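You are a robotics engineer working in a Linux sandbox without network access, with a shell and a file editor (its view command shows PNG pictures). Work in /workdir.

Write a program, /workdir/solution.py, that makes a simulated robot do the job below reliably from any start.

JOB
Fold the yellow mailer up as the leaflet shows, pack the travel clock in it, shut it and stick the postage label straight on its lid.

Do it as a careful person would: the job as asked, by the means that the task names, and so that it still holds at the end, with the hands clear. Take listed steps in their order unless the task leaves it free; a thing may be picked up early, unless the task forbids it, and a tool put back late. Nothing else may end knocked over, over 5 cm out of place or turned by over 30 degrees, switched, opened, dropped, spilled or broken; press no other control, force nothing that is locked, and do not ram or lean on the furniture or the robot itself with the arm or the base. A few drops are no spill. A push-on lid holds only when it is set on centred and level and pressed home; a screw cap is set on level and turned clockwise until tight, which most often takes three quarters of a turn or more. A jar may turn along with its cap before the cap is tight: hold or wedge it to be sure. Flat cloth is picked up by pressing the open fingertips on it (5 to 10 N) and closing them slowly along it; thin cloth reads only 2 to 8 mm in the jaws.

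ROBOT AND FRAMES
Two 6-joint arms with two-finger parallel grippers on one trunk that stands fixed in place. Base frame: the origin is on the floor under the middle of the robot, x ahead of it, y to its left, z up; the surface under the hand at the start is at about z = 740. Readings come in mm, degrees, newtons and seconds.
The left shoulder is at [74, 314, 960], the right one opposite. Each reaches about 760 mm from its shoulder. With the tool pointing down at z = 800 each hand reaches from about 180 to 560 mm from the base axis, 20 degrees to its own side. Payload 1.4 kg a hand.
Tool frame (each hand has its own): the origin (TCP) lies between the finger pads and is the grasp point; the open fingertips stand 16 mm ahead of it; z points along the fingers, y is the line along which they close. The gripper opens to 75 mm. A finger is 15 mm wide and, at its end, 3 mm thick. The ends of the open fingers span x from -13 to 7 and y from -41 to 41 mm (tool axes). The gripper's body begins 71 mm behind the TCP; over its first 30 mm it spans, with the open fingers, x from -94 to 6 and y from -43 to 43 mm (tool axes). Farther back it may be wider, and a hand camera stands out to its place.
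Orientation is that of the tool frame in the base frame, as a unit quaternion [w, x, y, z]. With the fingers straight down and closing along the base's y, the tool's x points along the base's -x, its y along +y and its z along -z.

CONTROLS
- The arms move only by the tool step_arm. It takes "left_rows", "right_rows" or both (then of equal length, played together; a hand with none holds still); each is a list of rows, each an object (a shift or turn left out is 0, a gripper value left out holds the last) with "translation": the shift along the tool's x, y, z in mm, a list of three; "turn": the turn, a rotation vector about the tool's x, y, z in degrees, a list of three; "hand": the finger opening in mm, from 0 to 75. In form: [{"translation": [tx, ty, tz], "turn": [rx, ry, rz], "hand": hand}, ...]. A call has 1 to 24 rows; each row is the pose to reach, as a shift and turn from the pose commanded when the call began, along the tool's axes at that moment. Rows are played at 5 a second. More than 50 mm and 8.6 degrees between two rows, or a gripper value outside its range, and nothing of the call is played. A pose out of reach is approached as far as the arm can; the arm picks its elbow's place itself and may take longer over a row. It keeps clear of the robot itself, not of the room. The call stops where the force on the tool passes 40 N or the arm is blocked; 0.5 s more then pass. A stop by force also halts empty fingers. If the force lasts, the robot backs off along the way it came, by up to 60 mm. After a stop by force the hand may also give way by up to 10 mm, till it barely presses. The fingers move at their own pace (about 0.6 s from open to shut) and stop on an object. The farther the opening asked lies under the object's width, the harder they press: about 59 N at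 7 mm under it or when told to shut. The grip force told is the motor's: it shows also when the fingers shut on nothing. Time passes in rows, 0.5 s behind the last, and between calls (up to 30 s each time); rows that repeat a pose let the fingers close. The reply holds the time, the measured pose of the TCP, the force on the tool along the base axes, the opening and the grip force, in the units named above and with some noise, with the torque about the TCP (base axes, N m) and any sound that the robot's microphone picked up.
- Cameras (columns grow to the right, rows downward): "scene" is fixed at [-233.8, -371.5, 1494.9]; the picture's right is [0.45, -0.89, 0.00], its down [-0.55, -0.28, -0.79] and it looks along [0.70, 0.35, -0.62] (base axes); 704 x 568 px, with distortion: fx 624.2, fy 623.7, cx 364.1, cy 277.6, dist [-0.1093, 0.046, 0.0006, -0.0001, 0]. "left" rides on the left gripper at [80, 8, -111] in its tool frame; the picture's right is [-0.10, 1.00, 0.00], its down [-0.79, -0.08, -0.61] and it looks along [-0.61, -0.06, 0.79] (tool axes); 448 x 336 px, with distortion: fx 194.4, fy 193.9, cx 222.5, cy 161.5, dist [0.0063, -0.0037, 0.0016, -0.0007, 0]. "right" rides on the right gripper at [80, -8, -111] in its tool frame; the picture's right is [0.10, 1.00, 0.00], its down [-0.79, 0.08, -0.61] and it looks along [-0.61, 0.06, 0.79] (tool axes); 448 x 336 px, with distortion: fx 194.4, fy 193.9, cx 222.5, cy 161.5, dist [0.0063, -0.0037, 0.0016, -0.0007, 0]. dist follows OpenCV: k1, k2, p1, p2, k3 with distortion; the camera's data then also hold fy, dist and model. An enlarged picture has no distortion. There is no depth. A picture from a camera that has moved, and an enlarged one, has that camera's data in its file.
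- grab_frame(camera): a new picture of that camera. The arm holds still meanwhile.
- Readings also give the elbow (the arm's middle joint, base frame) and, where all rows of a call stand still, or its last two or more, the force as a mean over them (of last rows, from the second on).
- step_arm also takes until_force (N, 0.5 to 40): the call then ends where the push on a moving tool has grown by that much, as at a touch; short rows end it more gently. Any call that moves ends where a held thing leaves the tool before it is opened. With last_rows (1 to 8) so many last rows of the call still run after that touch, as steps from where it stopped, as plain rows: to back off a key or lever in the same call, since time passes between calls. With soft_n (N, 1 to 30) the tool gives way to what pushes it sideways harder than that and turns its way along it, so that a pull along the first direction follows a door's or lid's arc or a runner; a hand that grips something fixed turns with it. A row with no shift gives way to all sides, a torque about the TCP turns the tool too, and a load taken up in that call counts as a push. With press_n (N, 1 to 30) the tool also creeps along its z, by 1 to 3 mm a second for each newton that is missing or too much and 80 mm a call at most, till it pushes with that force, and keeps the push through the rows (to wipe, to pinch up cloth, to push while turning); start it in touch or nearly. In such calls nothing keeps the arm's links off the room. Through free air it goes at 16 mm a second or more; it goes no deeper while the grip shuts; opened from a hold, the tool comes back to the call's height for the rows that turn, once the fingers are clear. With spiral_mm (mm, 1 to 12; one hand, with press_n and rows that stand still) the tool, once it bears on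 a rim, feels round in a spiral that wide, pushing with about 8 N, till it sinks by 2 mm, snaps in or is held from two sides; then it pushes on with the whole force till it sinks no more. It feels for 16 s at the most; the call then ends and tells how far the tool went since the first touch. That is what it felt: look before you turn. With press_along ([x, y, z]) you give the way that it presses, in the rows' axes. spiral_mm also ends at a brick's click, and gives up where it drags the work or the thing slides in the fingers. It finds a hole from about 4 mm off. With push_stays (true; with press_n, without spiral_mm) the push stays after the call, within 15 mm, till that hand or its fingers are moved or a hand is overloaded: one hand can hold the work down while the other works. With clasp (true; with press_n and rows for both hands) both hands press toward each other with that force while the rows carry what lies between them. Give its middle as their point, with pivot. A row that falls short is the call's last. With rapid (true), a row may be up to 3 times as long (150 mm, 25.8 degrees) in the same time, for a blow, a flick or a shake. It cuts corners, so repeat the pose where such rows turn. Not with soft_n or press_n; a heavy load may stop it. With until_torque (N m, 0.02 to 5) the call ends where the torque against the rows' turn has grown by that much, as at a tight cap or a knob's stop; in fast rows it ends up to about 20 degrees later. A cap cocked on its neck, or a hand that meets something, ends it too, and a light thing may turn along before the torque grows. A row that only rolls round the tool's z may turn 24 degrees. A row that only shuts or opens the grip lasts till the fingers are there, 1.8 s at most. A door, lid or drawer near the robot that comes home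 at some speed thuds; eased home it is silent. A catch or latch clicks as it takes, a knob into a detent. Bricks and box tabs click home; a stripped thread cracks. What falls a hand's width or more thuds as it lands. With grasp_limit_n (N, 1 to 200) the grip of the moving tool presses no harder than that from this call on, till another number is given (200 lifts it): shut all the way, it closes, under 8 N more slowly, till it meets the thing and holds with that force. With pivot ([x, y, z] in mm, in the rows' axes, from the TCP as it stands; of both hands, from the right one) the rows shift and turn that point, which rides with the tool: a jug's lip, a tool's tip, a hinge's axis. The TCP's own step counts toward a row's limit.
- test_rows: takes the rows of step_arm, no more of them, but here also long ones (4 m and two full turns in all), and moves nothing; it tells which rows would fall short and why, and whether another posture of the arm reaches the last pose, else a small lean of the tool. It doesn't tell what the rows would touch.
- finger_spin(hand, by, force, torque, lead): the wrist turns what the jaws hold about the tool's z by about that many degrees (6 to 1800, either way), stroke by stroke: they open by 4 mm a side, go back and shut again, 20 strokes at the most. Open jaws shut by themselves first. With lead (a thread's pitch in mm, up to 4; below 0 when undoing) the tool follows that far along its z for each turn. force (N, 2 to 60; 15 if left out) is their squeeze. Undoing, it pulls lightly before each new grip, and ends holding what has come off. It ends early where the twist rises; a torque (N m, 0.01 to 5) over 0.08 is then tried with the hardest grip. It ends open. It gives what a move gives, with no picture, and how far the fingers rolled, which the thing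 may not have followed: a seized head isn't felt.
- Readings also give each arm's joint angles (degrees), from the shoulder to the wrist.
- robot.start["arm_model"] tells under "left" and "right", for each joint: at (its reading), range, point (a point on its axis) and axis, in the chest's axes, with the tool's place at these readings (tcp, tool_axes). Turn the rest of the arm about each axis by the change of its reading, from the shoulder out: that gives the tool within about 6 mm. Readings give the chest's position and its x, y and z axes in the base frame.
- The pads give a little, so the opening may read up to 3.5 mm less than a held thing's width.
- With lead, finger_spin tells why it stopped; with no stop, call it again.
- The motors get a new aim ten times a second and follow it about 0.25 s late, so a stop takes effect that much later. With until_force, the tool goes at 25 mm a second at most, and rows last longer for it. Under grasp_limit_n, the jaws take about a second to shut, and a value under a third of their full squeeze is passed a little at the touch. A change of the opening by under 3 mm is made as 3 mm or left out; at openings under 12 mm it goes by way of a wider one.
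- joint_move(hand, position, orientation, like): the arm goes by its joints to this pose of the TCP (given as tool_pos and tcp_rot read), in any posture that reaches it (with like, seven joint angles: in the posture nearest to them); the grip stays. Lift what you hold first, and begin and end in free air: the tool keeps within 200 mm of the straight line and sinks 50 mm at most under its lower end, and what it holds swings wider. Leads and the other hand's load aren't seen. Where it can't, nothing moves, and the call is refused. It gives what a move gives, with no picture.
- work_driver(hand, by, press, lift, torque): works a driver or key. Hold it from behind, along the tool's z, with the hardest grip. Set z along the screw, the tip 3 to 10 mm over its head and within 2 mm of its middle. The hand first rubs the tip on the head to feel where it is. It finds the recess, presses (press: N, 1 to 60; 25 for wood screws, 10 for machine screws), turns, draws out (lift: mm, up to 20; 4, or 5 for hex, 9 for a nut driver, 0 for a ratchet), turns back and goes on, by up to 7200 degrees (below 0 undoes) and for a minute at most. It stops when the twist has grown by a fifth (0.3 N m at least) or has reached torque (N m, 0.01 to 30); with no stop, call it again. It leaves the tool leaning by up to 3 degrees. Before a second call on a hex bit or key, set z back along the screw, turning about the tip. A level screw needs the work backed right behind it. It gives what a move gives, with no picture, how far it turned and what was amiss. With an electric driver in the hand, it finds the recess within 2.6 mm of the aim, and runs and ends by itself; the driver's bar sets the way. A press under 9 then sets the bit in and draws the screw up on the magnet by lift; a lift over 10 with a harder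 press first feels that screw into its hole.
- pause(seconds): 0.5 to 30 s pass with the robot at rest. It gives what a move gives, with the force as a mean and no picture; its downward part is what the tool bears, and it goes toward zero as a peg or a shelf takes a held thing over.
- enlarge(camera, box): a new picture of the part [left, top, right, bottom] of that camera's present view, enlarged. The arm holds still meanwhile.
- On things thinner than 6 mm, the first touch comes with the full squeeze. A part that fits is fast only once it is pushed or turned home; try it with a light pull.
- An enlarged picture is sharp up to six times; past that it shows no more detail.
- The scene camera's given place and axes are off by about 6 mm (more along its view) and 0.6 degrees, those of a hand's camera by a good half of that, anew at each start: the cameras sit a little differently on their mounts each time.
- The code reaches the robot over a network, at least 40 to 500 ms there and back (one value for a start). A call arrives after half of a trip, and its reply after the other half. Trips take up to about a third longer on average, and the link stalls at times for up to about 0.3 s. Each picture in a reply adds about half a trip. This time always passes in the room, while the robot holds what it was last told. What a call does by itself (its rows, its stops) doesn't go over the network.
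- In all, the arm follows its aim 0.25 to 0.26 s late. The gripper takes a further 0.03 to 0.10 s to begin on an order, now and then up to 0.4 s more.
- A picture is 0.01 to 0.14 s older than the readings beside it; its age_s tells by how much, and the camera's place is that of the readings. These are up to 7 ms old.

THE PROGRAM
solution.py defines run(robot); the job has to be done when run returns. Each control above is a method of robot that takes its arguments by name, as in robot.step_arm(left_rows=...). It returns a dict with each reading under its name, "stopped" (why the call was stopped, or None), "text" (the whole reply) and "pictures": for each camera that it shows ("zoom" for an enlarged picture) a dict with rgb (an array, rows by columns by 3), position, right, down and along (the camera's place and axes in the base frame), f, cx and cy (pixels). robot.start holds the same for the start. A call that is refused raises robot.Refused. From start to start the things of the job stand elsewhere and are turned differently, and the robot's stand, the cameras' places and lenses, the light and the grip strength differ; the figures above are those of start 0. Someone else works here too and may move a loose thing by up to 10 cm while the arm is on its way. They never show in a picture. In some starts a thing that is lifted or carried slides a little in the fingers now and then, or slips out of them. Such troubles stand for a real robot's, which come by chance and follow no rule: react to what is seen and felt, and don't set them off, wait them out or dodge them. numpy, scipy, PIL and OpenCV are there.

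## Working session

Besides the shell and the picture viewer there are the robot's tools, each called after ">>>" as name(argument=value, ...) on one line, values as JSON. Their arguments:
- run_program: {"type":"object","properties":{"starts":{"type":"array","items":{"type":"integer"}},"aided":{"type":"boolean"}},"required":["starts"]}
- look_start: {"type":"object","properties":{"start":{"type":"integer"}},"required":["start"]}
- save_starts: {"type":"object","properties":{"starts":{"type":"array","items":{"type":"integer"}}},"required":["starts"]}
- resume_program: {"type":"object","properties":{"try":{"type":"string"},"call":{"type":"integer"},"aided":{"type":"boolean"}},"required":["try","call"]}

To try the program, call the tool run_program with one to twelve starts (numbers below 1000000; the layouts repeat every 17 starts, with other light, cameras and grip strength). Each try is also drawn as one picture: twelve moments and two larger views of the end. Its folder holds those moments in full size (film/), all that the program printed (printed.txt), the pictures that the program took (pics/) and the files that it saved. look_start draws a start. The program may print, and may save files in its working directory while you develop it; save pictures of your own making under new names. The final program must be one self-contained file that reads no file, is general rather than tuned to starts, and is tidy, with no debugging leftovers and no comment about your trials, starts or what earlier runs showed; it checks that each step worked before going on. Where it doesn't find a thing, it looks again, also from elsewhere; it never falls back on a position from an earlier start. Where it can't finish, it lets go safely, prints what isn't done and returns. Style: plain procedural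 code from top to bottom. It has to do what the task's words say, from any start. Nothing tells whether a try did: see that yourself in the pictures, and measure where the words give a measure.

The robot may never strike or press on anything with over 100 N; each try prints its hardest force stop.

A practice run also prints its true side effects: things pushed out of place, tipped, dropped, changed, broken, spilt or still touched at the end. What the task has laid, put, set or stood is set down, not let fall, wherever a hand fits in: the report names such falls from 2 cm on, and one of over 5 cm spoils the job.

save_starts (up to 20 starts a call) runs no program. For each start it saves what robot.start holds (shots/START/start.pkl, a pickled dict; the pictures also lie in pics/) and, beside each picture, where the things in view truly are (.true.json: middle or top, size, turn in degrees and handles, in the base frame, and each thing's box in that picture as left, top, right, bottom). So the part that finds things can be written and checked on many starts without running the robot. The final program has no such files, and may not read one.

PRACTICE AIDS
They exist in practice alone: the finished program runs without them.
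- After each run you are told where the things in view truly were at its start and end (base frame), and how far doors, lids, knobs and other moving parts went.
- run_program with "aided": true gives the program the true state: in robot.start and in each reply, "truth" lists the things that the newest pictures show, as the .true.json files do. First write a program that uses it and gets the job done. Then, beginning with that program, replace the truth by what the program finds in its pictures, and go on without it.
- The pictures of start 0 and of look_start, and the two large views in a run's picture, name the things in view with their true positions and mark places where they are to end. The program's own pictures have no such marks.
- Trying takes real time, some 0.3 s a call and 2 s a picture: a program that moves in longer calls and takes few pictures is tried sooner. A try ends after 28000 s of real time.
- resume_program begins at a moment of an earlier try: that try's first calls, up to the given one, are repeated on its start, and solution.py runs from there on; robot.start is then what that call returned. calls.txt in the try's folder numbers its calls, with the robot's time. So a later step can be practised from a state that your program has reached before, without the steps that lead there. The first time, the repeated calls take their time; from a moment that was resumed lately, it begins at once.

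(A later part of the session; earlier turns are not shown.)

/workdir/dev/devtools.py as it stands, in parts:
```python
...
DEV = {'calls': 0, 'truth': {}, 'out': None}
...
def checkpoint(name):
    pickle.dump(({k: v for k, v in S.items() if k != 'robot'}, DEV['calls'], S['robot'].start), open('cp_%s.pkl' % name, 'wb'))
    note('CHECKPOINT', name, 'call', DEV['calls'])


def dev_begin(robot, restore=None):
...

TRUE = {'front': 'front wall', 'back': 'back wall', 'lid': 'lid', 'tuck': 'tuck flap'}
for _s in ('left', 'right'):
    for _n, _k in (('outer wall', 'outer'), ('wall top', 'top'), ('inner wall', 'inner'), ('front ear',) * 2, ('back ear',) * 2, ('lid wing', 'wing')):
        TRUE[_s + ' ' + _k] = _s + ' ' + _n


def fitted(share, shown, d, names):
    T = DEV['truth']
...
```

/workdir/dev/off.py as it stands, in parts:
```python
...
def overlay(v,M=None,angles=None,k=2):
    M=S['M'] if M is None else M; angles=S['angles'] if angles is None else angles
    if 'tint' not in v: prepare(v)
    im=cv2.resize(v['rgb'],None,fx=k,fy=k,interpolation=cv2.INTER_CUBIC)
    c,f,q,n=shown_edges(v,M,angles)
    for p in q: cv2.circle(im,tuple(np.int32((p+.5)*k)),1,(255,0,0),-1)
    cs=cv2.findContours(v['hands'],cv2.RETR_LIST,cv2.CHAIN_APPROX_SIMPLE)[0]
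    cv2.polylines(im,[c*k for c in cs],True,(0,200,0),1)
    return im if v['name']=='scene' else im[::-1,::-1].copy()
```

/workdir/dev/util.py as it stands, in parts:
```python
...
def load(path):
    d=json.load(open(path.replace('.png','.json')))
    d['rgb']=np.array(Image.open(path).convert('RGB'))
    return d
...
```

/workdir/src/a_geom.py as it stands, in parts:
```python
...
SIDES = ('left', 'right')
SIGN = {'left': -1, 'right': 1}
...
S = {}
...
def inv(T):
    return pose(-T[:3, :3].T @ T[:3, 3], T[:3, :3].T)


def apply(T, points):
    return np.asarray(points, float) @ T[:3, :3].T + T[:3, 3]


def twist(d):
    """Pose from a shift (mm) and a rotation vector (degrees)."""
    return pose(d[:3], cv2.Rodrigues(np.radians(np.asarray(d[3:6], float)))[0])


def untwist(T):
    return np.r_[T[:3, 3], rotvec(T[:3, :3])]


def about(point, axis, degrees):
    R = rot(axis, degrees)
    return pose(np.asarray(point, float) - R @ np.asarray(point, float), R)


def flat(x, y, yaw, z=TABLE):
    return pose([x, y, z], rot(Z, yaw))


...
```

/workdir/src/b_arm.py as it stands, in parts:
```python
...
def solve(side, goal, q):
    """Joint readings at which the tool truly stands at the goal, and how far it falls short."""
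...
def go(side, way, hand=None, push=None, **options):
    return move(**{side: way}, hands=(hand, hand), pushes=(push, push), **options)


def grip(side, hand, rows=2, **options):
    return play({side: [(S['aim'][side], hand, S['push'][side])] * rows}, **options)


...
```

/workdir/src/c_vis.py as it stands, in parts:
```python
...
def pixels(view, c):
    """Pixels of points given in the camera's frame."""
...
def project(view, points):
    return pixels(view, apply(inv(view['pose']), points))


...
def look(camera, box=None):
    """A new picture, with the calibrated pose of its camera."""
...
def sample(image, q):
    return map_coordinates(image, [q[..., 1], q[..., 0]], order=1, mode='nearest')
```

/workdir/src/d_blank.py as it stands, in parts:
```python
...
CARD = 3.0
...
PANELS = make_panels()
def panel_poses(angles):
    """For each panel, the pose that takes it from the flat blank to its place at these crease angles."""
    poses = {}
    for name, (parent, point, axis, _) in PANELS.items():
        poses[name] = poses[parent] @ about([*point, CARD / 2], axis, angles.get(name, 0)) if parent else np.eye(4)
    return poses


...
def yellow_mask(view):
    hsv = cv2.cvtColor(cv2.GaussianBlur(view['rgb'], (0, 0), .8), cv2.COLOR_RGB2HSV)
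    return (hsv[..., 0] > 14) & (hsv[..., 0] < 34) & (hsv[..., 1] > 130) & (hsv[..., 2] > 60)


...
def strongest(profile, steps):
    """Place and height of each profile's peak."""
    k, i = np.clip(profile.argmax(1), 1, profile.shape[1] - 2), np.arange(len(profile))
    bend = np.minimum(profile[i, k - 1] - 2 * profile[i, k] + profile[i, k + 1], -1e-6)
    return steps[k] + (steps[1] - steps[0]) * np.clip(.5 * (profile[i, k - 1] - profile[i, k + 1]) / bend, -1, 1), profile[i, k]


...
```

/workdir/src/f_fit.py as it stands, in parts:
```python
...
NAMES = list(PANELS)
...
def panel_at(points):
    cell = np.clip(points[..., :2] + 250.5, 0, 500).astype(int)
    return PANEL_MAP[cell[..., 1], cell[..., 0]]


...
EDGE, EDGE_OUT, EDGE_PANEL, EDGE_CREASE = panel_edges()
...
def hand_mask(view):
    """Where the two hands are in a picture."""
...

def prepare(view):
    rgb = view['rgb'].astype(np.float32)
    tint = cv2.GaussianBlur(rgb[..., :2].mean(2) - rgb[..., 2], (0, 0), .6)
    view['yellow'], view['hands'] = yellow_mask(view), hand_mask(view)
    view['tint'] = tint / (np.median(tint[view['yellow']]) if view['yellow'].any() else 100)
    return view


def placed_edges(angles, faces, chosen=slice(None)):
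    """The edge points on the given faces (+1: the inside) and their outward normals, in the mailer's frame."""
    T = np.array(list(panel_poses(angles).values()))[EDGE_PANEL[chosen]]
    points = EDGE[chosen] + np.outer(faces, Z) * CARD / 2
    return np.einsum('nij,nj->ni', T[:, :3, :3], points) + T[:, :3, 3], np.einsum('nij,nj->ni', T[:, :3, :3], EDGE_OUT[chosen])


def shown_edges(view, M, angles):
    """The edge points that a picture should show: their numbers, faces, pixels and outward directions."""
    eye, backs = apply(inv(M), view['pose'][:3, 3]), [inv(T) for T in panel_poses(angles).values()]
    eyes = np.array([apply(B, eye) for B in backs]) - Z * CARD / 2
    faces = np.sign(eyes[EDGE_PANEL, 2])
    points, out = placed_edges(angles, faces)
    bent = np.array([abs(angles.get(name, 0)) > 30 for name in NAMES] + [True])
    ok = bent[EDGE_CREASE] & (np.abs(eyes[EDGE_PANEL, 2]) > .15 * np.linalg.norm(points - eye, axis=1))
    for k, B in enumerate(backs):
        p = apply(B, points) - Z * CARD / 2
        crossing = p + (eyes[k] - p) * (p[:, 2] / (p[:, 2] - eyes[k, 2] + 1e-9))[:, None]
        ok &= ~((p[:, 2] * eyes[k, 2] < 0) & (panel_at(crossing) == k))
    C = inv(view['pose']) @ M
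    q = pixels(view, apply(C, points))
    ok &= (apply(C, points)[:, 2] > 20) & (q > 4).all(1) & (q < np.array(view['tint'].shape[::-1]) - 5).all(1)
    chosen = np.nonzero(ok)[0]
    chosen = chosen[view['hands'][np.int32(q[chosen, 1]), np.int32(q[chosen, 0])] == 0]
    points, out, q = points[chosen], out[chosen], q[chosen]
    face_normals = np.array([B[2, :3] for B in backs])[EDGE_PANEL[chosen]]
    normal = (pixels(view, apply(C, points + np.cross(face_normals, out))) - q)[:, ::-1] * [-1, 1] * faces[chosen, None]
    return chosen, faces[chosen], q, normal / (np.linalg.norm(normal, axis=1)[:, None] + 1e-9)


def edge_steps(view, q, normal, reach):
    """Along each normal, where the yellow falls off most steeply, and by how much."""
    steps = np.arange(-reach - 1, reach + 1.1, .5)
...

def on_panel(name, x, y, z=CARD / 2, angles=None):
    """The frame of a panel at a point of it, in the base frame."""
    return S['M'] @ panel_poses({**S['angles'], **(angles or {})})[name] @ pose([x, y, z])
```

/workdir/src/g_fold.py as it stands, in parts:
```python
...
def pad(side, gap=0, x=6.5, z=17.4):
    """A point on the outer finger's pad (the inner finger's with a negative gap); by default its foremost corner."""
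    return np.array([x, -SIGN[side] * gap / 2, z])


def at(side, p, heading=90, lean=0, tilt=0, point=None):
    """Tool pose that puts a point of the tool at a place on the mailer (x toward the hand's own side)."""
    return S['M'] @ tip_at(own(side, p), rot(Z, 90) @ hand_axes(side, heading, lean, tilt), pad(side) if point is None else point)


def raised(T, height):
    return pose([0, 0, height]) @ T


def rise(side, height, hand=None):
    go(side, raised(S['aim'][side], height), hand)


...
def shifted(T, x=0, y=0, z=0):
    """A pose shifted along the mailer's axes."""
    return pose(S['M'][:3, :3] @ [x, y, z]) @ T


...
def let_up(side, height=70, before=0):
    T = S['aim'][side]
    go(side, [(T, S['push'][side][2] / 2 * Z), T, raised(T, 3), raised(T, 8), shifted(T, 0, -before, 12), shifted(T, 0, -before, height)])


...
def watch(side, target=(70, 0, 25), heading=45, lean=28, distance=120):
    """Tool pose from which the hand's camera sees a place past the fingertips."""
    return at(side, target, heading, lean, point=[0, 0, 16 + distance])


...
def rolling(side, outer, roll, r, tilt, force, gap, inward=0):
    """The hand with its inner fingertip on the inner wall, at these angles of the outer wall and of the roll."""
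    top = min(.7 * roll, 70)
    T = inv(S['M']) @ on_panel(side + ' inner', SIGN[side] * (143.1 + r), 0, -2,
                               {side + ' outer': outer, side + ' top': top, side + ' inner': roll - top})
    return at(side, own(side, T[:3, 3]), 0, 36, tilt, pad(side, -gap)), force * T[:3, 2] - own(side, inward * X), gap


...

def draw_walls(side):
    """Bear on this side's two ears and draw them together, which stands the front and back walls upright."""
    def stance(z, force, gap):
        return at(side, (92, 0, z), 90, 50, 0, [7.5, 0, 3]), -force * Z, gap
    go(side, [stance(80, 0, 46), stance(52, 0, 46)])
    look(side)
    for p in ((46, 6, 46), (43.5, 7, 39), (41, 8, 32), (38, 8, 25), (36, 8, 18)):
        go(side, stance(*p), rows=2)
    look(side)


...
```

View /workdir/pics/m.png

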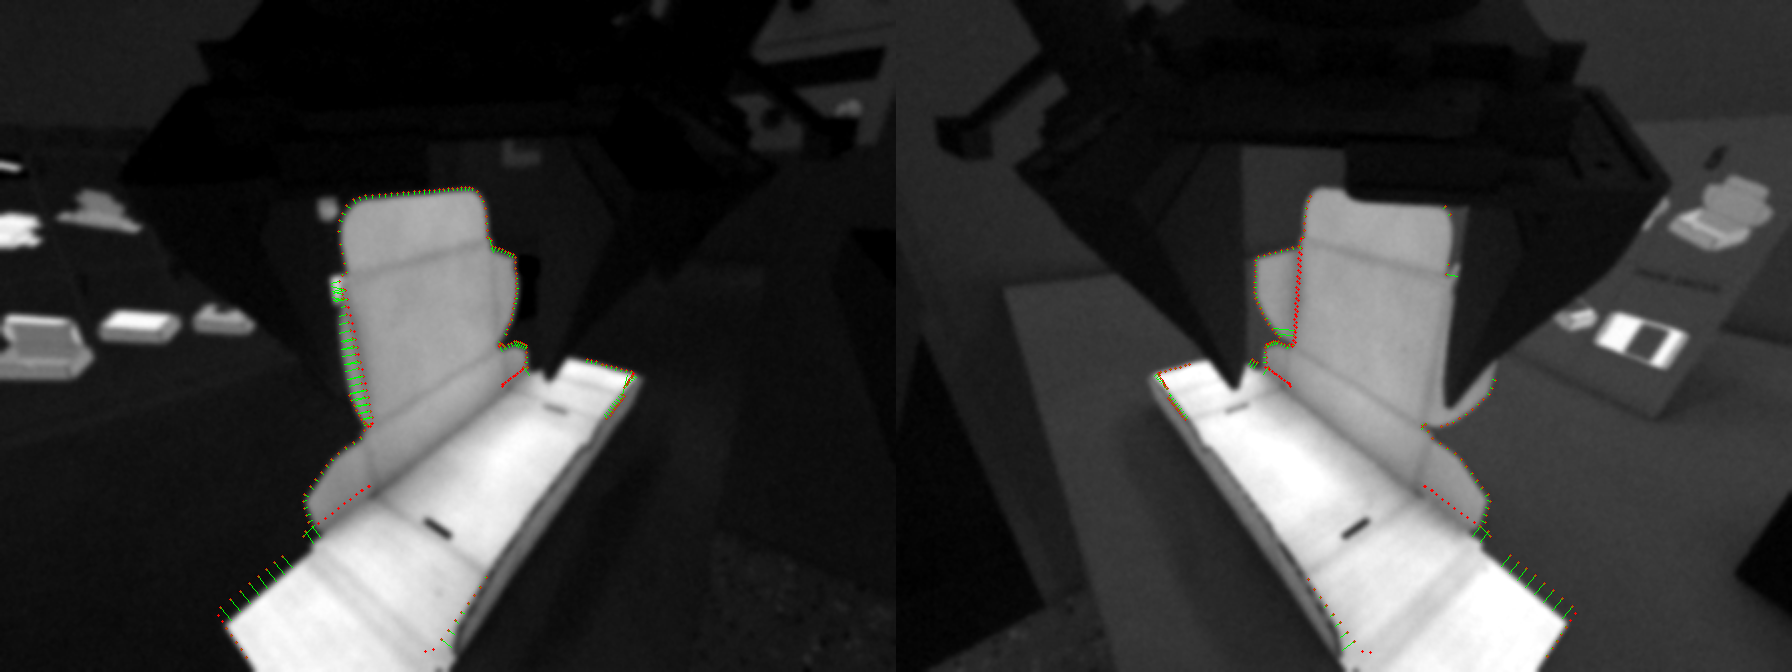

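```bash
cd /workdir && cp src/f_fit.py /tmp/f_fit_old.py && python3 - <<'E'
s=open('src/f_fit.py').read()
a=s.index('def prepare(view):'); b=s.index('def on_panel(')
new='''def prepare(view):
    rgb = cv2.GaussianBlur(view['rgb'].astype(np.float32), (0, 0), .6)
    light = rgb[..., :2].mean(2) + 10
    view['tint'] = np.clip(((light - 10 - rgb[..., 2]) / light - .22) / .36, 0, 1)
    view['shade'], view['yellow'], view['hands'] = np.log(light), yellow_mask(view), hand_mask(view)
    return view


def placed_edges(angles, faces, chosen=slice(None)):
    """The edge points on the given faces (+1: the inside) and their outward normals, in the mailer's frame."""
    T = np.array(list(panel_poses(angles).values()))[EDGE_PANEL[chosen]]
    points = EDGE[chosen] + np.outer(faces, Z) * CARD / 2
    return np.einsum('nij,nj->ni', T[:, :3, :3], points) + T[:, :3, 3], np.einsum('nij,nj->ni', T[:, :3, :3], EDGE_OUT[chosen])


def shape_mask(view, M, angles):
    """Where the mailer should be in a picture."""
    mask = np.zeros(view['yellow'].shape, np.uint8)
    for name, T in panel_poses(angles).items():
        for z in (0, CARD / 2, CARD):
            cv2.fillPoly(mask, [np.int32(project(view, apply(M @ T, [(x, y, z) for x, y in PANELS[name][3]])) * 8)], 1, shift=3)
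    return mask


def shown_edges(view, M, angles):
    """The edge points that a picture should show: numbers, faces, pixels, outward directions, and which are on the outline."""
    eye, backs = apply(inv(M), view['pose'][:3, 3]), [inv(T) for T in panel_poses(angles).values()]
    eyes = np.array([apply(B, eye) for B in backs]) - Z * CARD / 2
    near = np.sign(eyes[EDGE_PANEL, 2])
    points, out = placed_edges(angles, near)
    bent = np.array([abs(angles.get(name, 0)) > 30 for name in NAMES] + [True])
    ok = bent[EDGE_CREASE] & (np.abs(eyes[EDGE_PANEL, 2]) > .04 * np.linalg.norm(points - eye, axis=1))
    for k, B in enumerate(backs):
        p = apply(B, points) - Z * CARD / 2
        crossing = p + (eyes[k] - p) * (p[:, 2] / (p[:, 2] - eyes[k, 2] + 1e-9))[:, None]
        ok &= ~((p[:, 2] * eyes[k, 2] < 0) & (panel_at(crossing) == k))
    faces = np.where((((eye - points) * out).sum(1) > 0) & (EDGE_CREASE < 0), FAR * near, near)
    points = placed_edges(angles, faces)[0]
    C = inv(view['pose']) @ M
    q = pixels(view, apply(C, points))
    ok &= (apply(C, points)[:, 2] > 20) & (q > 6).all(1) & (q < np.array(view['tint'].shape[::-1]) - 7).all(1)
    chosen = np.nonzero(ok)[0]
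    chosen = chosen[view['hands'][np.int32(q[chosen, 1]), np.int32(q[chosen, 0])] == 0]
    points, out, q = points[chosen], out[chosen], q[chosen]
    face_normals = np.array([B[2, :3] for B in backs])[EDGE_PANEL[chosen]]
    normal = (pixels(view, apply(C, points + np.cross(face_normals, out))) - q)[:, ::-1] * [-1, 1] * near[chosen, None]
    normal /= np.linalg.norm(normal, axis=1)[:, None] + 1e-9
    return chosen, faces[chosen], q, normal, sample(shape_mask(view, M, angles), q + 2 * normal) == 0


def edge_steps(view, q, normal, outline, reach):
    """Along each normal, where the yellow ends (on the outline) or its shade changes (within it), and how clearly."""
    steps = np.arange(-reach - 1, reach + 1.1, .5)
    line = q[:, None] + steps[:, None] * normal[:, None]
    tint, shade = sample(view['tint'], line), sample(view['shade'], line)
    fall = np.where(outline[:, None], tint[:, :-4] - tint[:, 4:], 1.5 * np.abs(shade[:, :-4] - shade[:, 4:]) * tint[:, :-4] * tint[:, 4:])
    return strongest(fall * (1 - .3 * np.abs(steps[2:-2]) / reach), steps[2:-2])


def match(view, M, angles):
    """How well a shape of the mailer covers the yellow in a picture and lies on its edges."""
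    _, _, q, normal, outline = shown_edges(view, M, angles)
    edges = (np.minimum(edge_steps(view, q, normal, outline, 2)[1], .3) - .15)[~outline].sum() / .15 if len(q) else 0
    return EW * edges - ((shape_mask(view, M, angles) != view['yellow']) & (view['hands'] == 0)).sum()


def scan_crease(views, name, candidates):
    """Set a crease to the angle that fits the pictures best."""
    S['angles'][name] = float(max(candidates, key=lambda a: sum(match(v, S['M'], {**S['angles'], name: a}) for v in views)))


def refine(views, loose, reaches=(10, 6, 4, 3)):
    """Fit the mailer's place and its creases, the loose ones above all, to the pictures. Gives the share of the outline found."""
    M0, angles0 = S['M'], dict(S['angles'])
    names = [name for name in NAMES if name in angles0]
    x = np.zeros(3 + len(names) + 6 * len(views))
    held = any(S['push'][side][2] < -5 for side in SIDES)
    scale = np.r_[[.7, .7, .3] if held else [20, 20, 10], [8 if name in loose else 3 for name in names],
                  np.outer([1 + v['load'] / 2 for v in views], [1, 1, 1, .25, .25, .25]).ravel()]

    def unpack(x):
        cameras = [v['pose'] @ twist(d) for v, d in zip(views, x[3 + len(names):].reshape(-1, 6))]
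        return M0 @ flat(*x[:3], z=0), {**angles0, **{n: angles0[n] + d for n, d in zip(names, x[3:])}}, cameras

    def misses(x):
        M, angles, cameras = unpack(x)
        return np.concatenate([((pixels(v, apply(inv(C) @ M, placed_edges(angles, faces, chosen)[0])) - q) * normal).sum(1)
                               for v, C, (chosen, faces, q, normal, _) in zip(views, cameras, found)])
    for reach in reaches:
        M, angles, cameras = unpack(x)
        found, shown = [], 1
        for view, C in zip(views, cameras):
            chosen, faces, q, normal, outline = shown_edges({**view, 'pose': C}, M, angles)
            shift, height = edge_steps(view, q, normal, outline, reach)
            found.append([a[height > .2] for a in (chosen, faces, q + shift[:, None] * normal, normal, outline)])
            shown += outline.sum()
        outline = np.concatenate([f[4] for f in found])
        r = misses(x)
        jac = np.array([(misses(x + .01 * e) - r) / .01 for e in np.eye(len(x))]).T
        step = np.zeros(len(x))
        for width in np.geomspace(reach, max(.8, reach / 4), 8):
            w = np.where(outline, 1, IW * (reach < 5)) / (1 + ((r + jac @ step) / width) ** 2) ** 2
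            step = -np.linalg.solve(jac.T * w @ jac + np.diag(PW / scale ** 2), jac.T @ (w * r) + PW * x / scale ** 2)
        x = x + step
    S['M'], S['angles'], _ = unpack(x)
    share = (np.abs(misses(x))[outline] < 1.5).sum() / shown
    fitted(share, shown, x[:3], names)
    return share


def survey(ranges, sides=SIDES):
    """Look at the mailer and bring its place and its creases up to date; ranges tells which may have moved, and how far."""
    views = [prepare(look(side)) for side in sides]
    for name, (low, high) in ranges.items():
        scan_crease(views, name, np.arange(low, high + 1, 4))
    return refine(views, ranges)


FAR, EW, IW, PW = -.5, 3, .25, 6


'''
open('src/f_fit.py','w').write(s[:a]+new+s[b:])
o=open('dev/off.py').read()
o=o.replace("""    c,f,q,n=shown_edges(v,M,angles)
    for p in q: cv2.circle(im,tuple(np.int32((p+.5)*k)),1,(255,0,0),-1)""","""    c,f,q,n,o=shown_edges(v,M,angles)
    for p,b in zip(q,o): cv2.circle(im,tuple(np.int32((p+.5)*k)),1,(255,0,0) if b else (0,0,255),-1)""")
o+='''TRUE = {'front': 'front wall', 'back': 'back wall', 'lid': 'lid', 'tuck': 'tuck flap'}
for _s in ('left', 'right'):
    for _n, _k in (('outer wall', 'outer'), ('wall top', 'top'), ('inner wall', 'inner'), ('front ear',) * 2, ('back ear',) * 2, ('lid wing', 'wing')):
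        TRUE[_s + ' ' + _k] = _s + ' ' + _n
def tr(v): return {n:v['truth']['yellow mailer '+t]['now'] for n,t in TRUE.items() if 'yellow mailer '+t in v['truth']}
def sh(n): return ''.join(w[0] for w in n.split()) if ' ' in n else n[0].upper()
'''
open('dev/off.py','w').write(o)
E
cat > /tmp/o2.py <<'E'
import sys; sys.path.insert(0,'/workdir/dev')
import off
from off import *
st,_,_=pickle.load(open('/workdir/runs/039_start8/cp_front.pkl','rb')); S.update(st)
M0=S['M'].copy()
for a in sys.argv[1:]: k,v=a.split('='); setattr(off,k,float(v))
def fitted(share,shown,d,names): print('fit %.2f/%d'%(share,shown),d,' '.join('%s=%.0f/%.0f'%(sh(n),S['angles'][n],T.get(n,999)) for n in names))
off.fitted=fitted
cases=[(39,[105,106],'back'),(39,[118,119],'front'),(44,[122,123],'front'),(44,[134],'left wing'),(44,[139],'left front ear'),(40,[126],'right front ear'),(40,[133],'right back ear'),(40,[136,137],'front'),(40,[147],'left front ear'),(40,[154],'left back ear'),(40,[164],'left outer'),(43,[160,161],'right outer')]
known={'back':79,'lid':7,'front':80}
for r,ns,name in cases:
    V=[prepare(v) for v in views(r) if v['n'] in ns]
    T=dict(known)
    for v in views(r):
        if v['n']<=max(ns): T.update(tr(v))
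    S['push']={s:np.zeros(3)-Z*10*(len(ns)==1) for s in SIDES}
    S['M']=M0@flat(*((3,-4,1) if len(ns)==2 else (0,0,0)),z=0); S['angles']={n:a for n,a in T.items() if abs(a)>3}
    t=time.time()
    scan_crease(V,name,np.arange(0,101,4)); print(r,ns,sh(name),S['angles'][name],[round(v['load']) for v in V],end=' ')
    refine(V,[name]); print('    M',untwist(inv(M0)@S['M'])[[0,1,5]],V[0]['truth'].get('yellow mailer',{}).get('centre'),round(time.time()-t,1))
E
python3 /tmp/o2.py
```

```text
39 [105, 106] B 80.0 [0, 0] fit 0.63/213 [-2.13  2.56 -0.85] F=80/80 B=82/79 L=7/7 lw=46/47
    M [ 0.82 -1.47  0.15] [357.0, 56.0, 742.0] 0.7
39 [118, 119] F 76.0 [25, 0] fit 0.98/176 [-3.38  2.92 -0.7 ] F=80/80 B=79/79 L=7/7 lw=45/45
    M [-0.43 -1.14  0.3 ] [358.0, 56.0, 741.0] 0.7
44 [122, 123] F 84.0 [0, 0] fit 0.93/380 [-2.85  3.84 -0.5 ] F=80/80 B=80/79 L=6/7 lw=46/45
    M [ 0.08 -0.21  0.5 ] [358.0, 56.0, 741.0] 0.7
44 [134] lw 16.0 [0] fit 0.91/77 [ 0.09 -0.36  0.12] F=80/80 B=80/79 L=6/7 lw=8/4
    M [ 0.09 -0.36  0.12] [358.0, 56.0, 741.0] 0.3
44 [139] lfe 0.0 [0] fit 0.82/116 [ 0.19 -0.25  0.13] F=81/80 B=79/79 L=6/7 lfe=0/0 lw=5/4
    M [ 0.19 -0.25  0.13] [358.0, 56.0, 741.0] 0.3
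40 [126] rfe 76.0 [0] fit 0.96/101 [-0.05 -0.07 -0.04] F=76/75 B=79/79 L=6/7 lw=45/45 rfe=76/80
    M [-0.05 -0.07 -0.04] [358.0, 56.0, 741.0] 0.3
40 [133] rbe 80.0 [0] fit 0.98/117 [-0.23 -0.22  0.01] F=76/75 B=72/72 L=6/6 lw=44/44 rfe=79/80 rbe=77/77
    M [-0.23 -0.22  0.01] [358.0, 56.0, 741.0] 0.3
40 [136, 137] F 80.0 [0, 0] fit 0.97/377 [-2.81  3.57 -0.51] F=75/75 B=72/72 L=6/6 lw=44/44 rfe=79/80 rbe=77/77
    M [ 0.13 -0.48  0.49] [358.0, 56.0, 741.0] 0.7
40 [147] lfe 76.0 [0] fit 0.89/125 [ 0.09 -0.22  0.15] F=76/75 B=71/72 L=6/6 lfe=76/80 lw=44/44 rfe=80/80 rbe=77/77
    M [ 0.09 -0.22  0.15] [358.0, 56.0, 741.0] 0.3
40 [154] lbe 76.0 [0] fit 0.88/136 [ 0.19 -0.26  0.15] F=76/75 B=68/68 L=6/6 lfe=80/80 lbe=77/76 lw=45/45 rfe=80/80 rbe=77/77
    M [ 0.19 -0.26  0.15] [358.0, 56.0, 741.0] 0.3
40 [164] lo 48.0 [0] fit 0.73/172 [ 0.15 -0.13  0.1 ] F=75/75 B=69/68 L=7/6 lo=46/0 lfe=80/80 lbe=76/76 lw=46/45 rfe=80/80 rbe=77/77
    M [ 0.15 -0.13  0.1 ] [358.0, 56.0, 741.0] 0.3
43 [160, 161] ro 0.0 [0, 0] fit 0.95/357 [-2.01  3.17  0.11] F=80/80 B=81/79 L=7/7 lfe=79/80 lbe=76/76 lw=46/45 ro=-2/0 rfe=80/80 rbe=77/77
    M [ 0.93 -0.87  1.11] [357.0, 56.0, 741.0] 0.7
```

```bash
cd /workdir && for a in FAR=-1 FAR=0 ; do echo $a; python3 /tmp/o2.py $a | grep -o 'fit [0-9.]*' | tr '\n' ' '; echo; done; python3 /tmp/o2.py IW=0 | grep fit | cut -c1-150
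```

```text
FAR=-1
fit 0.63 fit 0.94 fit 0.90 fit 0.89 fit 0.76 fit 0.95 fit 0.93 fit 0.95 fit 0.83 fit 0.81 fit 0.72 fit 0.91 
FAR=0
fit 0.71 fit 0.93 fit 0.95 fit 0.92 fit 0.86 fit 0.96 fit 0.98 fit 0.98 fit 0.88 fit 0.88 fit 0.71 fit 0.96 
39 [105, 106] B 80.0 [0, 0] fit 0.63/212 [-2.12  2.61 -0.83] F=80/80 B=82/79 L=7/7 lw=47/47
39 [118, 119] F 76.0 [25, 0] fit 0.96/182 [-3.41  2.54 -0.56] F=80/80 B=79/79 L=7/7 lw=45/45
44 [122, 123] F 84.0 [0, 0] fit 0.91/386 [-2.86  3.94 -0.47] F=83/80 B=80/79 L=6/7 lw=46/45
44 [134] lw 16.0 [0] fit 0.91/77 [ 0.09 -0.34  0.12] F=80/80 B=80/79 L=6/7 lw=8/4
44 [139] lfe 0.0 [0] fit 0.82/111 [ 0.19 -0.27  0.12] F=81/80 B=79/79 L=6/7 lfe=0/0 lw=5/4
40 [126] rfe 76.0 [0] fit 0.96/101 [-0.05 -0.06 -0.06] F=76/75 B=79/79 L=6/7 lw=45/45 rfe=76/80
40 [133] rbe 80.0 [0] fit 0.95/118 [-0.28 -0.21 -0.03] F=75/75 B=72/72 L=6/6 lw=44/44 rfe=80/80 rbe=80/77
40 [136, 137] F 80.0 [0, 0] fit 0.97/375 [-2.82  3.64 -0.52] F=81/75 B=72/72 L=6/6 lw=44/44 rfe=80/80 rbe=77/77
40 [147] lfe 76.0 [0] fit 0.88/124 [ 0.07 -0.22  0.13] F=76/75 B=71/72 L=6/6 lfe=76/80 lw=44/44 rfe=80/80 rbe=77/77
40 [154] lbe 76.0 [0] fit 0.88/136 [ 0.2  -0.25  0.14] F=76/75 B=68/68 L=6/6 lfe=80/80 lbe=76/76 lw=45/45 rfe=80/80 rbe=77/77
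40 [164] lo 48.0 [0] fit 0.69/172 [ 0.14 -0.15  0.08] F=75/75 B=69/68 L=7/6 lo=46/0 lfe=80/80 lbe=76/76 lw=46/45 rfe=80/80 rbe=77/77
43 [160, 161] ro 0.0 [0, 0] fit 0.94/360 [-2.06  3.19  0.12] F=80/80 B=81/79 L=7/7 lfe=80/80 lbe=76/76 lw=46/45 ro=-2/0 rfe=80/80 rbe=77/77
```

```bash
cd /workdir && python3 - <<'E'
s=open('src/f_fit.py').read()
s=s.replace("FAR, EW, IW, PW = -.5, 3, .25, 6\n\n\n","").replace("FAR * near, near","0, near").replace("EW * edges","3 * edges").replace("IW * (reach","0.25 * (reach".replace("0.",".")).replace("PW / scale","6 / scale").replace("PW * x","6 * x")
open('src/f_fit.py','w').write(s)
E
./dry && ./mk
```

```text
run:12 let_up:44 !l:floor=1 !l:L=1 !l:lw=-1
run:16 hold_down:39 !r:floor=1
run:17 twist_wing:152 grip:198 !l:lw=-0
run:17 twist_wing:153 !l:lw=-4
run:17 twist_wing:155 grip:198 !l:lw=-3
run:19 ear:2 fold_ear:200 !l:lfe=-3
run:19 ear:2 fold_ear:200 !l:lbe=-2
run:20 let_up:44 !r:floor=1
run:22 hold_down:39 !l:floor=1
run:23 ear:2 fold_ear:200 !r:rfe=-3
run:23 ear:2 fold_ear:200 !r:rbe=-3
run:25 raise_side_wall:215 turn_up:72 catch_edge:55 !r:ri=-1
run:28 right_walls:207 !r:F=-1
run:28 right_walls:211 !r:T=-1
run:31 roll_side_wall:232 !r:ri=-1
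run:33 let_up:44 !l:floor=1
run:34 draw_walls:244 !l:lfe=0 !l:lbe=-0
run:34 draw_walls:244 !l:lfe=0 !l:lbe=0
run:34 draw_walls:244 !l:lfe=0 !l:lbe=0
run:34 draw_walls:244 !l:lfe=-1 !l:lbe=-1
run:36 lock_side_wall:250 !r:rfe=-0
run:36 lock_side_wall:250 !r:rfe=-1
run:36 lock_side_wall:250 !r:rfe=-1
run:38 let_up:44 !l:lfe=-1 !l:lbe=-1
seconds 144.8
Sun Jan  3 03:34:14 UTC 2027
```

>>> resume_program(try="039_start8", call=119, aided=true)

```text
start 8: the program ran to its end; ended at 339 s after 76 calls; force stops 0; side effects: none; picture: runs/045_start8/film.png
truly, at the start (base frame, mm): yellow mailer middle [394.0, 2.0, 741.0], turned -104.0 degrees; travel clock middle [454.0, 381.0, 752.0], turned -168.0 degrees; yellow mailer inside top [398.0, 1.0, 743.0], turned -104.0 degrees; postage label middle [493.0, -245.0, 815.0], turned -107.0 degrees; yellow mailer right inner wall middle [353.0, -159.0, 741.0], turned to 0.0 degrees (shut 90.0, open 0.0); yellow mailer right wall top middle [360.0, -134.0, 741.0], turned to 0.0 degrees (shut 90.0, open 0.0); yellow mailer right front ear middle [296.0, -84.0, 741.0], turned to -0.0 degrees (shut 90.0, open 0.0); yellow mailer right outer wall middle [367.0, -107.0, 741.0], turned to -0.0 degrees (shut 90.0, open 0.0); yellow mailer right back ear middle [440.0, -120.0, 741.0], turned to 0.0 degrees (shut 90.0, open 0.0); yellow mailer front wall middle [321.0, 20.0, 741.0], turned to 0.0 degrees (shut 90.0, open 0.0); yellow mailer back wall middle [467.0, -17.0, 741.0], turned to -0.0 degrees (shut 90.0, open 0.0); yellow mailer right lid wing middle [517.0, -126.0, 741.0], turned to 0.0 degrees (shut 90.0, open 0.0); label feeder middle [532.0, -257.0, 777.0], turned -107.0 degrees; yellow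 mailer lid middle [539.0, -35.0, 741.0], turned to -0.0 degrees (shut 90.0, open 0.0); yellow mailer left front ear middle [348.0, 124.0, 741.0], turned to -0.0 degrees (shut 90.0, open 0.0); yellow mailer left outer wall middle [422.0, 111.0, 741.0], turned to -0.0 degrees (shut 90.0, open 0.0)
truly, at the end (base frame, mm): yellow mailer middle [353.0, 67.0, 741.0], turned -92.0 degrees; travel clock middle [454.0, 381.0, 752.0], turned -168.0 degrees; yellow mailer inside top [357.0, 66.0, 743.0], turned -92.0 degrees; postage label middle [493.0, -245.0, 815.0], turned -107.0 degrees; yellow mailer right inner wall middle [350.0, -31.0, 796.0], turned to 61.5 degrees (shut 90.0, open 0.0); yellow mailer left lid wing middle [416.0, 159.0, 840.0], turned to 4.7 degrees (shut 90.0, open 0.0); yellow mailer right lid wing middle [411.0, -29.0, 840.0], turned to 1.4 degrees (shut 90.0, open 0.0); yellow mailer right wall top middle [349.0, -52.0, 782.0], turned to 40.9 degrees (shut 90.0, open 0.0); yellow mailer left back ear middle [390.0, 159.0, 767.0], turned to 68.1 degrees (shut 90.0, open 0.0); yellow mailer right back ear middle [384.0, -24.0, 767.0], turned to 78.9 degrees (shut 90.0, open 0.0); yellow mailer right front ear middle [316.0, -22.0, 767.0], turned to 78.6 degrees (shut 90.0, open 0.0); yellow mailer right outer wall middle [350.0, -37.0, 760.0], turned to 50.5 degrees (shut 90.0, open 0.0); yellow mailer left front ear middle [319.0, 164.0, 767.0], turned to 58.3 degrees (shut 90.0, open 0.0); yellow mailer left outer wall middle [356.0, 179.0, 742.0], turned to 0.9 degrees (shut 90.0, open 0.0); yellow mailer lid middle [414.0, 65.0, 839.0], turned to 6.0 degrees (shut 90.0, open 0.0); yellow mailer left wall top middle [357.0, 206.0, 742.0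], turned to 0.1 degrees (shut 90.0, open 0.0)
truly, parts that move: yellow mailer right inner wall turns from 90 (shut) to 0 (open) degrees: 0 at the start, 0 to 112.2 on the way, 61.5 at the end; yellow mailer right wall top turns from 90 (shut) to 0 (open) degrees: 0 at the start, 0 to 73.6 on the way, 40.9 at the end; yellow mailer right front ear turns from 90 (shut) to 0 (open) degrees: -0 at the start, -1.1 to 141.4 on the way, 78.6 at the end; yellow mailer right outer wall turns from 90 (shut) to 0 (open) degrees: -0 at the start, -0 to 90.4 on the way, 50.5 at the end; yellow mailer right back ear turns from 90 (shut) to 0 (open) degrees: 0 at the start, -0.9 to 139 on the way, 78.9 at the end; yellow mailer front wall turns from 90 (shut) to 0 (open) degrees: 0 at the start, 0 to 80.7 on the way, 80.7 at the end; yellow mailer back wall turns from 90 (shut) to 0 (open) degrees: -0 at the start, -0 to 82.7 on the way, 81.3 at the end; yellow mailer right lid wing turns from 90 (shut) to 0 (open) degrees: 0 at the start, 0 to 1.5 on the way, 1.4 at the end
```

```bash
cd /workdir && ./nt | grep -A200 'CHECKPOINT ears'; ./nt | grep fit
```

```text
CHECKPOINT ears call 159
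#160 t280 R(181 1 11) e(1 -2 -1) f(0 0 1) o40.0  |  
#161 t283 R(172 2 6) e(-2 -1 1) f(-4 0 -3) o40.3  |  
#162 t285 R(174 3 15) e(-2 -1 2) f(-6 2 -3) o40.3  | ro=2 
#163 t289 R(121 1 93) e(59 -3 -8) f(0 -1 2) o40.0  | ro=51 rt=10 ri=9 
#164 t292 R(59 2 101) e(-4 -2 0) f(-1 0 0) o40.0  | ro=90 rfe=90 rbe=90 
#165 t295 R(179 4 66) e(0 0 -1) f(2 -2 2) o40.0  | ro=43 rt=1 ri=1 rfe=77 rbe=75 
#166 t296 R(179 6 129) e(0 1 1) f(0 0 -1) o40.0  |  
#167 t298 R(149 -49 140) e(1 0 -1) f(0 0 1) o75.1  |  
  fit 0.96/163 d(0.1 0.2 -0.0) F=74/74 B=72/70 L=3/7 lfe=73/74 lbe=76/75 lw=8/5 ro=43/ rfe=76/77 rbe=78/ rw=2/
#169 t303 R(62 -85 111) e(0 -1 0) f(0 0 0) o0.0  | F=81 
#170 t306 R(52 120 175) e(1 -1 1) f(0 0 0) o0.0  |  
#171 t310 R(125 -26 218) e(-1 1 -1) f(0 0 1) o0.0  M 356 57 741 y-92 t0 | B=80 ro=39  the left forearm leant on something, up to 8 N
CHECKPOINT side call 171
#172 t312 L(-56 -19 12) e(-3 -5 -3) f(0 0 -19) o29.6 R(215 -2 34) e(2 -2 -2) f(1 -1 1) o50.5  |  
#173 t316 R(107 1 85) e(-4 1 2) f(-1 0 0) o50.5  | F=77 B=76 ro=90 rt=7 ri=6 rfe=90 rbe=90 
#174 t320 R(73 2 31) e(-3 2 3) f(0 0 -2) o39.7  | ro=86 rt=67 ri=58 rbe=88 
CHECKPOINT roll call 174
#175 t322 L(-53 -12 71) e(0 2 1) f(1 0 -1) o29.6  |  
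#176 t324 L(-92 -2 51) e(0 -2 -1) f(0 0 1) o45.5  |  
#178 t325 L(-95 -4 44) e(-3 -4 -2) f(1 0 -6) o45.2  | lfe=72 
#179 t326 L(-96 -5 42) e(-4 -5 -2) f(2 1 -8) o38.6  |  
#180 t327 L(-98 -4 39) e(-6 -4 -2) f(2 1 -10) o31.0  | lfe=68 lbe=70 
#181 t328 L(-102 -3 33) e(-10 -3 -5) f(3 0 -9) o24.6  M 356 56 741 y-92 t0 | lfe=60 lbe=58 rt=68 
#182 t329 L(-106 -12 17) e(-14 -12 -19) f(-2 -1 0) o18.0 R(76 2 30) e(0 2 2) f(0 0 -2) o39.7  M 354 54 741 y-91 t0 | B=83 lfe=36 rt=70 
CHECKPOINT drawn call 183
#184 t330 L(-108 -15 15) e(-16 -15 -21) f(-1 0 0) o18.0 R(73 2 28) e(-5 2 3) f(-1 0 -1) o29.9  M 353 59 741 y-90 t0 | B=81 lfe=41 lbe=60 ro=88 rt=73 ri=67 
#185 t332 R(76 2 27) e(-4 2 4) f(-1 0 -2) o21.2  M 353 60 742 y-90 t0 | ri=82 
#186 t333 R(79 3 26) e(-3 3 5) f(-1 0 -2) o14.5  M 353 61 742 y-90 t0 | lfe=39 ri=96  stopped in row 1 (right hand): the held thing left the tool; the commanded pose is now the measured one
#187 t334 L(-110 -15 15) e(-18 -15 -21) f(0 0 0) o17.7  M 353 61 741 y-89 t0 |  
#189 t335 R(80 2 26) e(-2 2 5) f(-2 1 -3) o9.0  M 353 62 742 y-90 t0 | ro=90 rt=70 ri=110 
CHECKPOINT pinch call 191
#192 t337 L(-93 7 79) e(-1 7 3) f(1 0 -2) o18.0 R(77 2 26) e(-5 2 5) f(-1 1 -2) o8.4  M 356 65 742 y-91 t0 | lfe=58 lbe=68 rt=68 ri=112 
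#193 t338 R(71 4 26) e(-11 4 5) f(0 0 -1) o39.4  M 356 63 741 y-91 t0 | ro=86 rt=56 ri=84 
#194 t339 R(80 -2 82) e(-2 -2 1) f(0 0 -1) o39.4  M 353 67 741 y-92 t0 | ro=50 rt=41 ri=62 rfe=79 rbe=79 
  fit 0.93/380 d(0.2 0.2 0.4) F=80/ B=79/ L=7/ lw=46/45 rw=3/2
  fit 0.91/95 d(0.1 -0.2 0.1) F=80/80 B=80/79 L=7/7 lw=8/5 rw=3/1
  fit 0.91/111 d(0.1 -0.1 0.1) F=79/76 B=79/79 L=6/7 lfe=73/74 lw=8/5 rw=3/1
  fit 0.90/115 d(0.1 -0.2 0.0) F=77/76 B=75/71 L=2/7 lfe=73/74 lbe=76/75 lw=8/5 rw=2/1
  fit 0.98/101 d(0.0 -0.2 -0.1) F=75/74 B=73/71 L=3/7 lfe=73/74 lbe=76/75 lw=8/5 rfe=76/77 rw=2/1
  fit 0.96/122 d(-0.0 -0.3 -0.2) F=75/74 B=73/70 L=3/7 lfe=73/74 lbe=76/75 lw=8/5 rfe=76/77 rbe=78/75 rw=2/1
  fit 0.96/163 d(0.1 0.2 -0.0) F=74/74 B=72/70 L=3/7 lfe=73/74 lbe=76/75 lw=8/5 ro=43/ rfe=76/77 rbe=78/ rw=2/
```

```bash
cd /workdir && ./show - all 176-196 3 600
```

```text
(no output)
```

View /workdir/pics/m.png

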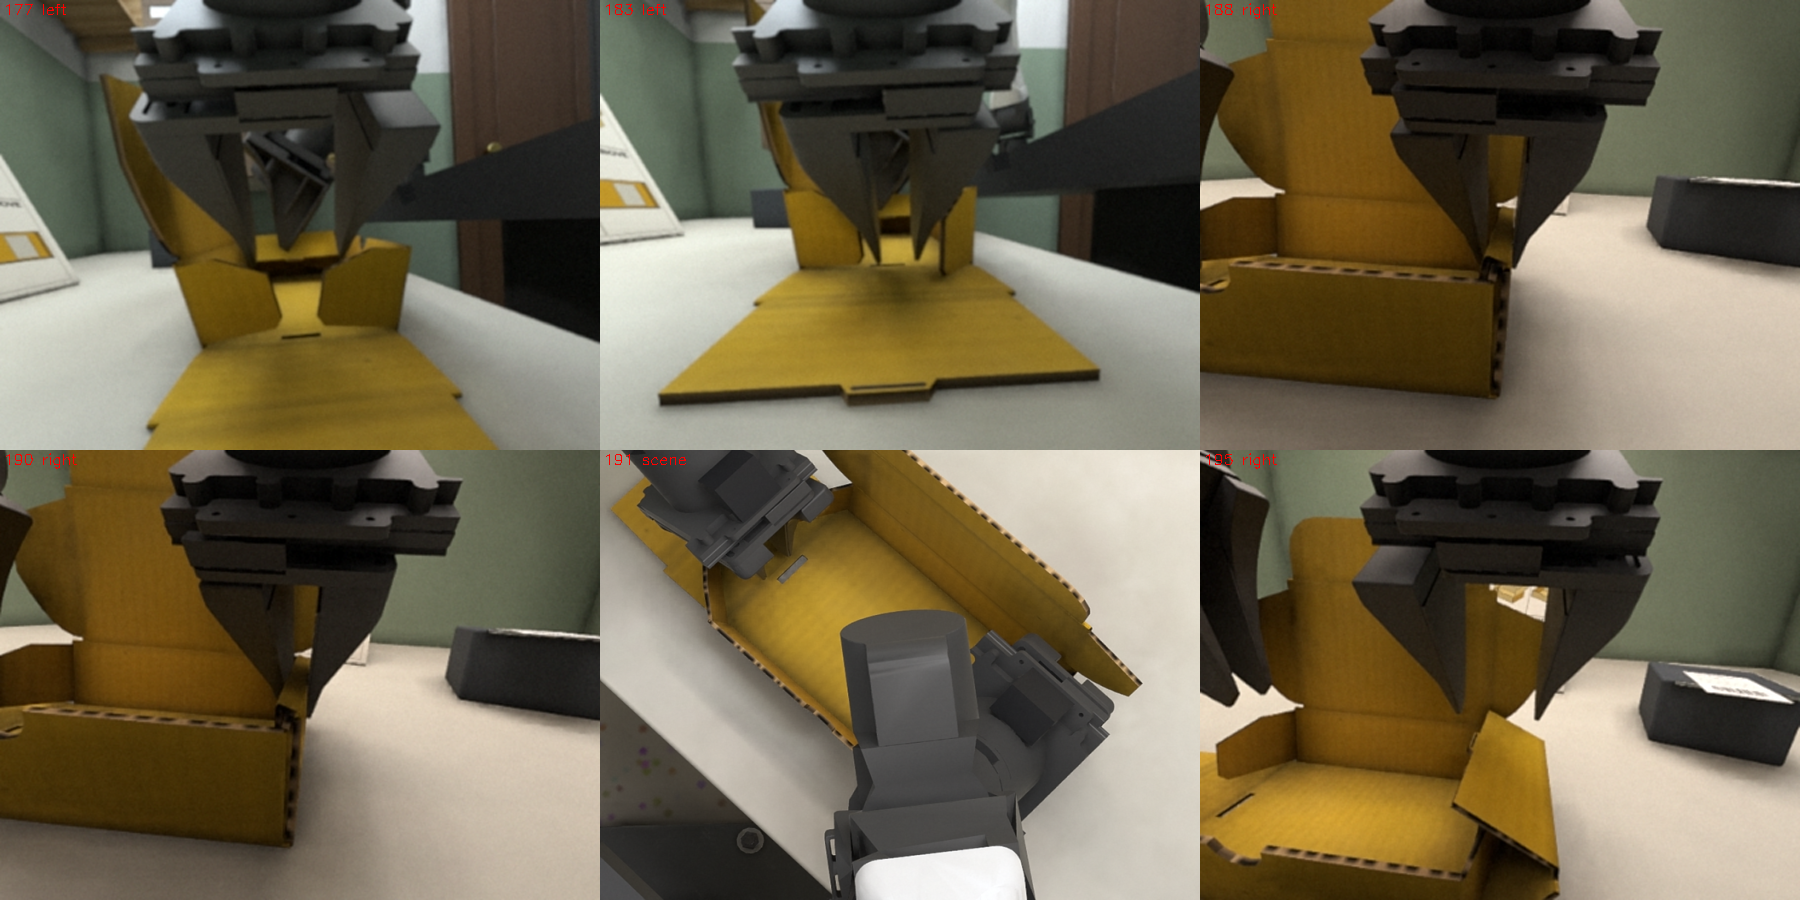

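```bash
cd /workdir && python3 - <<'E'
s=open('src/g_fold.py').read()
s=s[:s.index('def draw_walls')]+'''def pinch_side_wall(side):
    go(side, [rolling(side, 89, a, 32, np.interp(a, [135, 170], [10, 0]), 0, g, 1) for a, g in ((150, 30), (162, 23), (172, 16))], mm=4, rows=2)
    grip(side, 0, grasp_limit_n=10)


def stand_wall(side, wall):
    """Take the front or back wall by its ear and turn it upright."""
    def handle(a):
        return S['M'] @ about([0, 51.5 * way, CARD / 2], way * X, a - 90) @ inv(S['M']) @ at(side, (84.9, 11 * way - 2, 17), 0, 39)
    way, now = 1 if wall == 'back' else -1, S['angles'][wall]
    first = shifted(handle(now), SIGN[side] * 4)
    go(side, [raised(first, 45), first], 34)
    go(side, handle(now), 0, rows=3)
    go(side, [(handle(a), -f * Z) for a, f in ((now, 3), ((now + 91) / 2, 7), (91, 8))], rows=3)
'''
open('src/g_fold.py','w').write(s)
E
cat > dev/x.py <<'E'
def run(robot):
    dev_begin(robot,('045_start8','roll'))
    DEV['strict']=1
    DEV['point']={'right':pad('right',0),'left':pad('left',0)}
    pinch_side_wall('right')
    S['angles'].update({'right outer':90,'right top':70,'right inner':105,'right front ear':90,'right back ear':90,'front':77,'back':77,'lid':7})
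    let_up('left',70)
    go('left',watch('left',(70,0,25),30),75)
    survey({},['left'])
    checkpoint('pinch')
    for wall in ('front','back'):
        stand_wall('left',wall)
        look('left')
        if wall=='front':
            go('left',S['aim']['left']); grip('left',30); rise('left',20)
    checkpoint('stood')
    T=S['aim']['right']
    for f in (8,16,24):
        go('right',(T,-f*Z),rows=3)
    look('right')
    go('right',T); grip('right',30)
    look('right'); look('left')
E
./dry && ./mk
```

```text
run:5 pinch_side_wall:238 !r:rfe=-1
run:7 let_up:44 !l:floor=1 !hands=8
run:8 !hands=8
run:12 stand_wall:248 !lslab=148
run:12 stand_wall:249 !lslab=153 !l:lfe=-4
run:12 stand_wall:250 !lslab=153 !l:lfe=-2
run:15 !l:lfe=-2
run:15 grip:198 !l:lfe=1
run:15 rise:23 !l:lfe=1
run:12 stand_wall:248 !l:L=1 !l:lw=-1
run:12 stand_wall:249 !l:L=1 !l:lw=-1
run:12 stand_wall:250 !l:L=1 !l:lw=-1
run:19 !r:ro=-2 !r:rt=-3 !r:ri=-2 !r:rfe=-2
run:19 !r:ro=-2 !r:rt=-3 !r:ri=-2 !r:rfe=-2
run:19 !r:ro=-2 !r:rt=-3 !r:ri=-2 !r:rfe=-2
run:21 !r:ro=-2 !r:rt=-3 !r:ri=-2 !r:rfe=-2
seconds 29.2
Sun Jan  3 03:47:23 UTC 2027
```

```bash
cd /workdir && sed -i 's/(84.9, 11 \* way - 2, 17), 0, 39)/(84.9, 12 * way - 4, 17), 0, 34 + 9 * way)/' src/g_fold.py && sed -i "s/(70,0,25),30)/(90,0,25),25)/" dev/x.py && ./dry | grep -v ':r\|lfe' ; ./mk
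```

```text
run:7 let_up:44 !l:floor=1 !hands=8
run:8 !hands=12
run:12 stand_wall:248 !lslab=160
seconds 29.0
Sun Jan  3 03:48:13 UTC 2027
```

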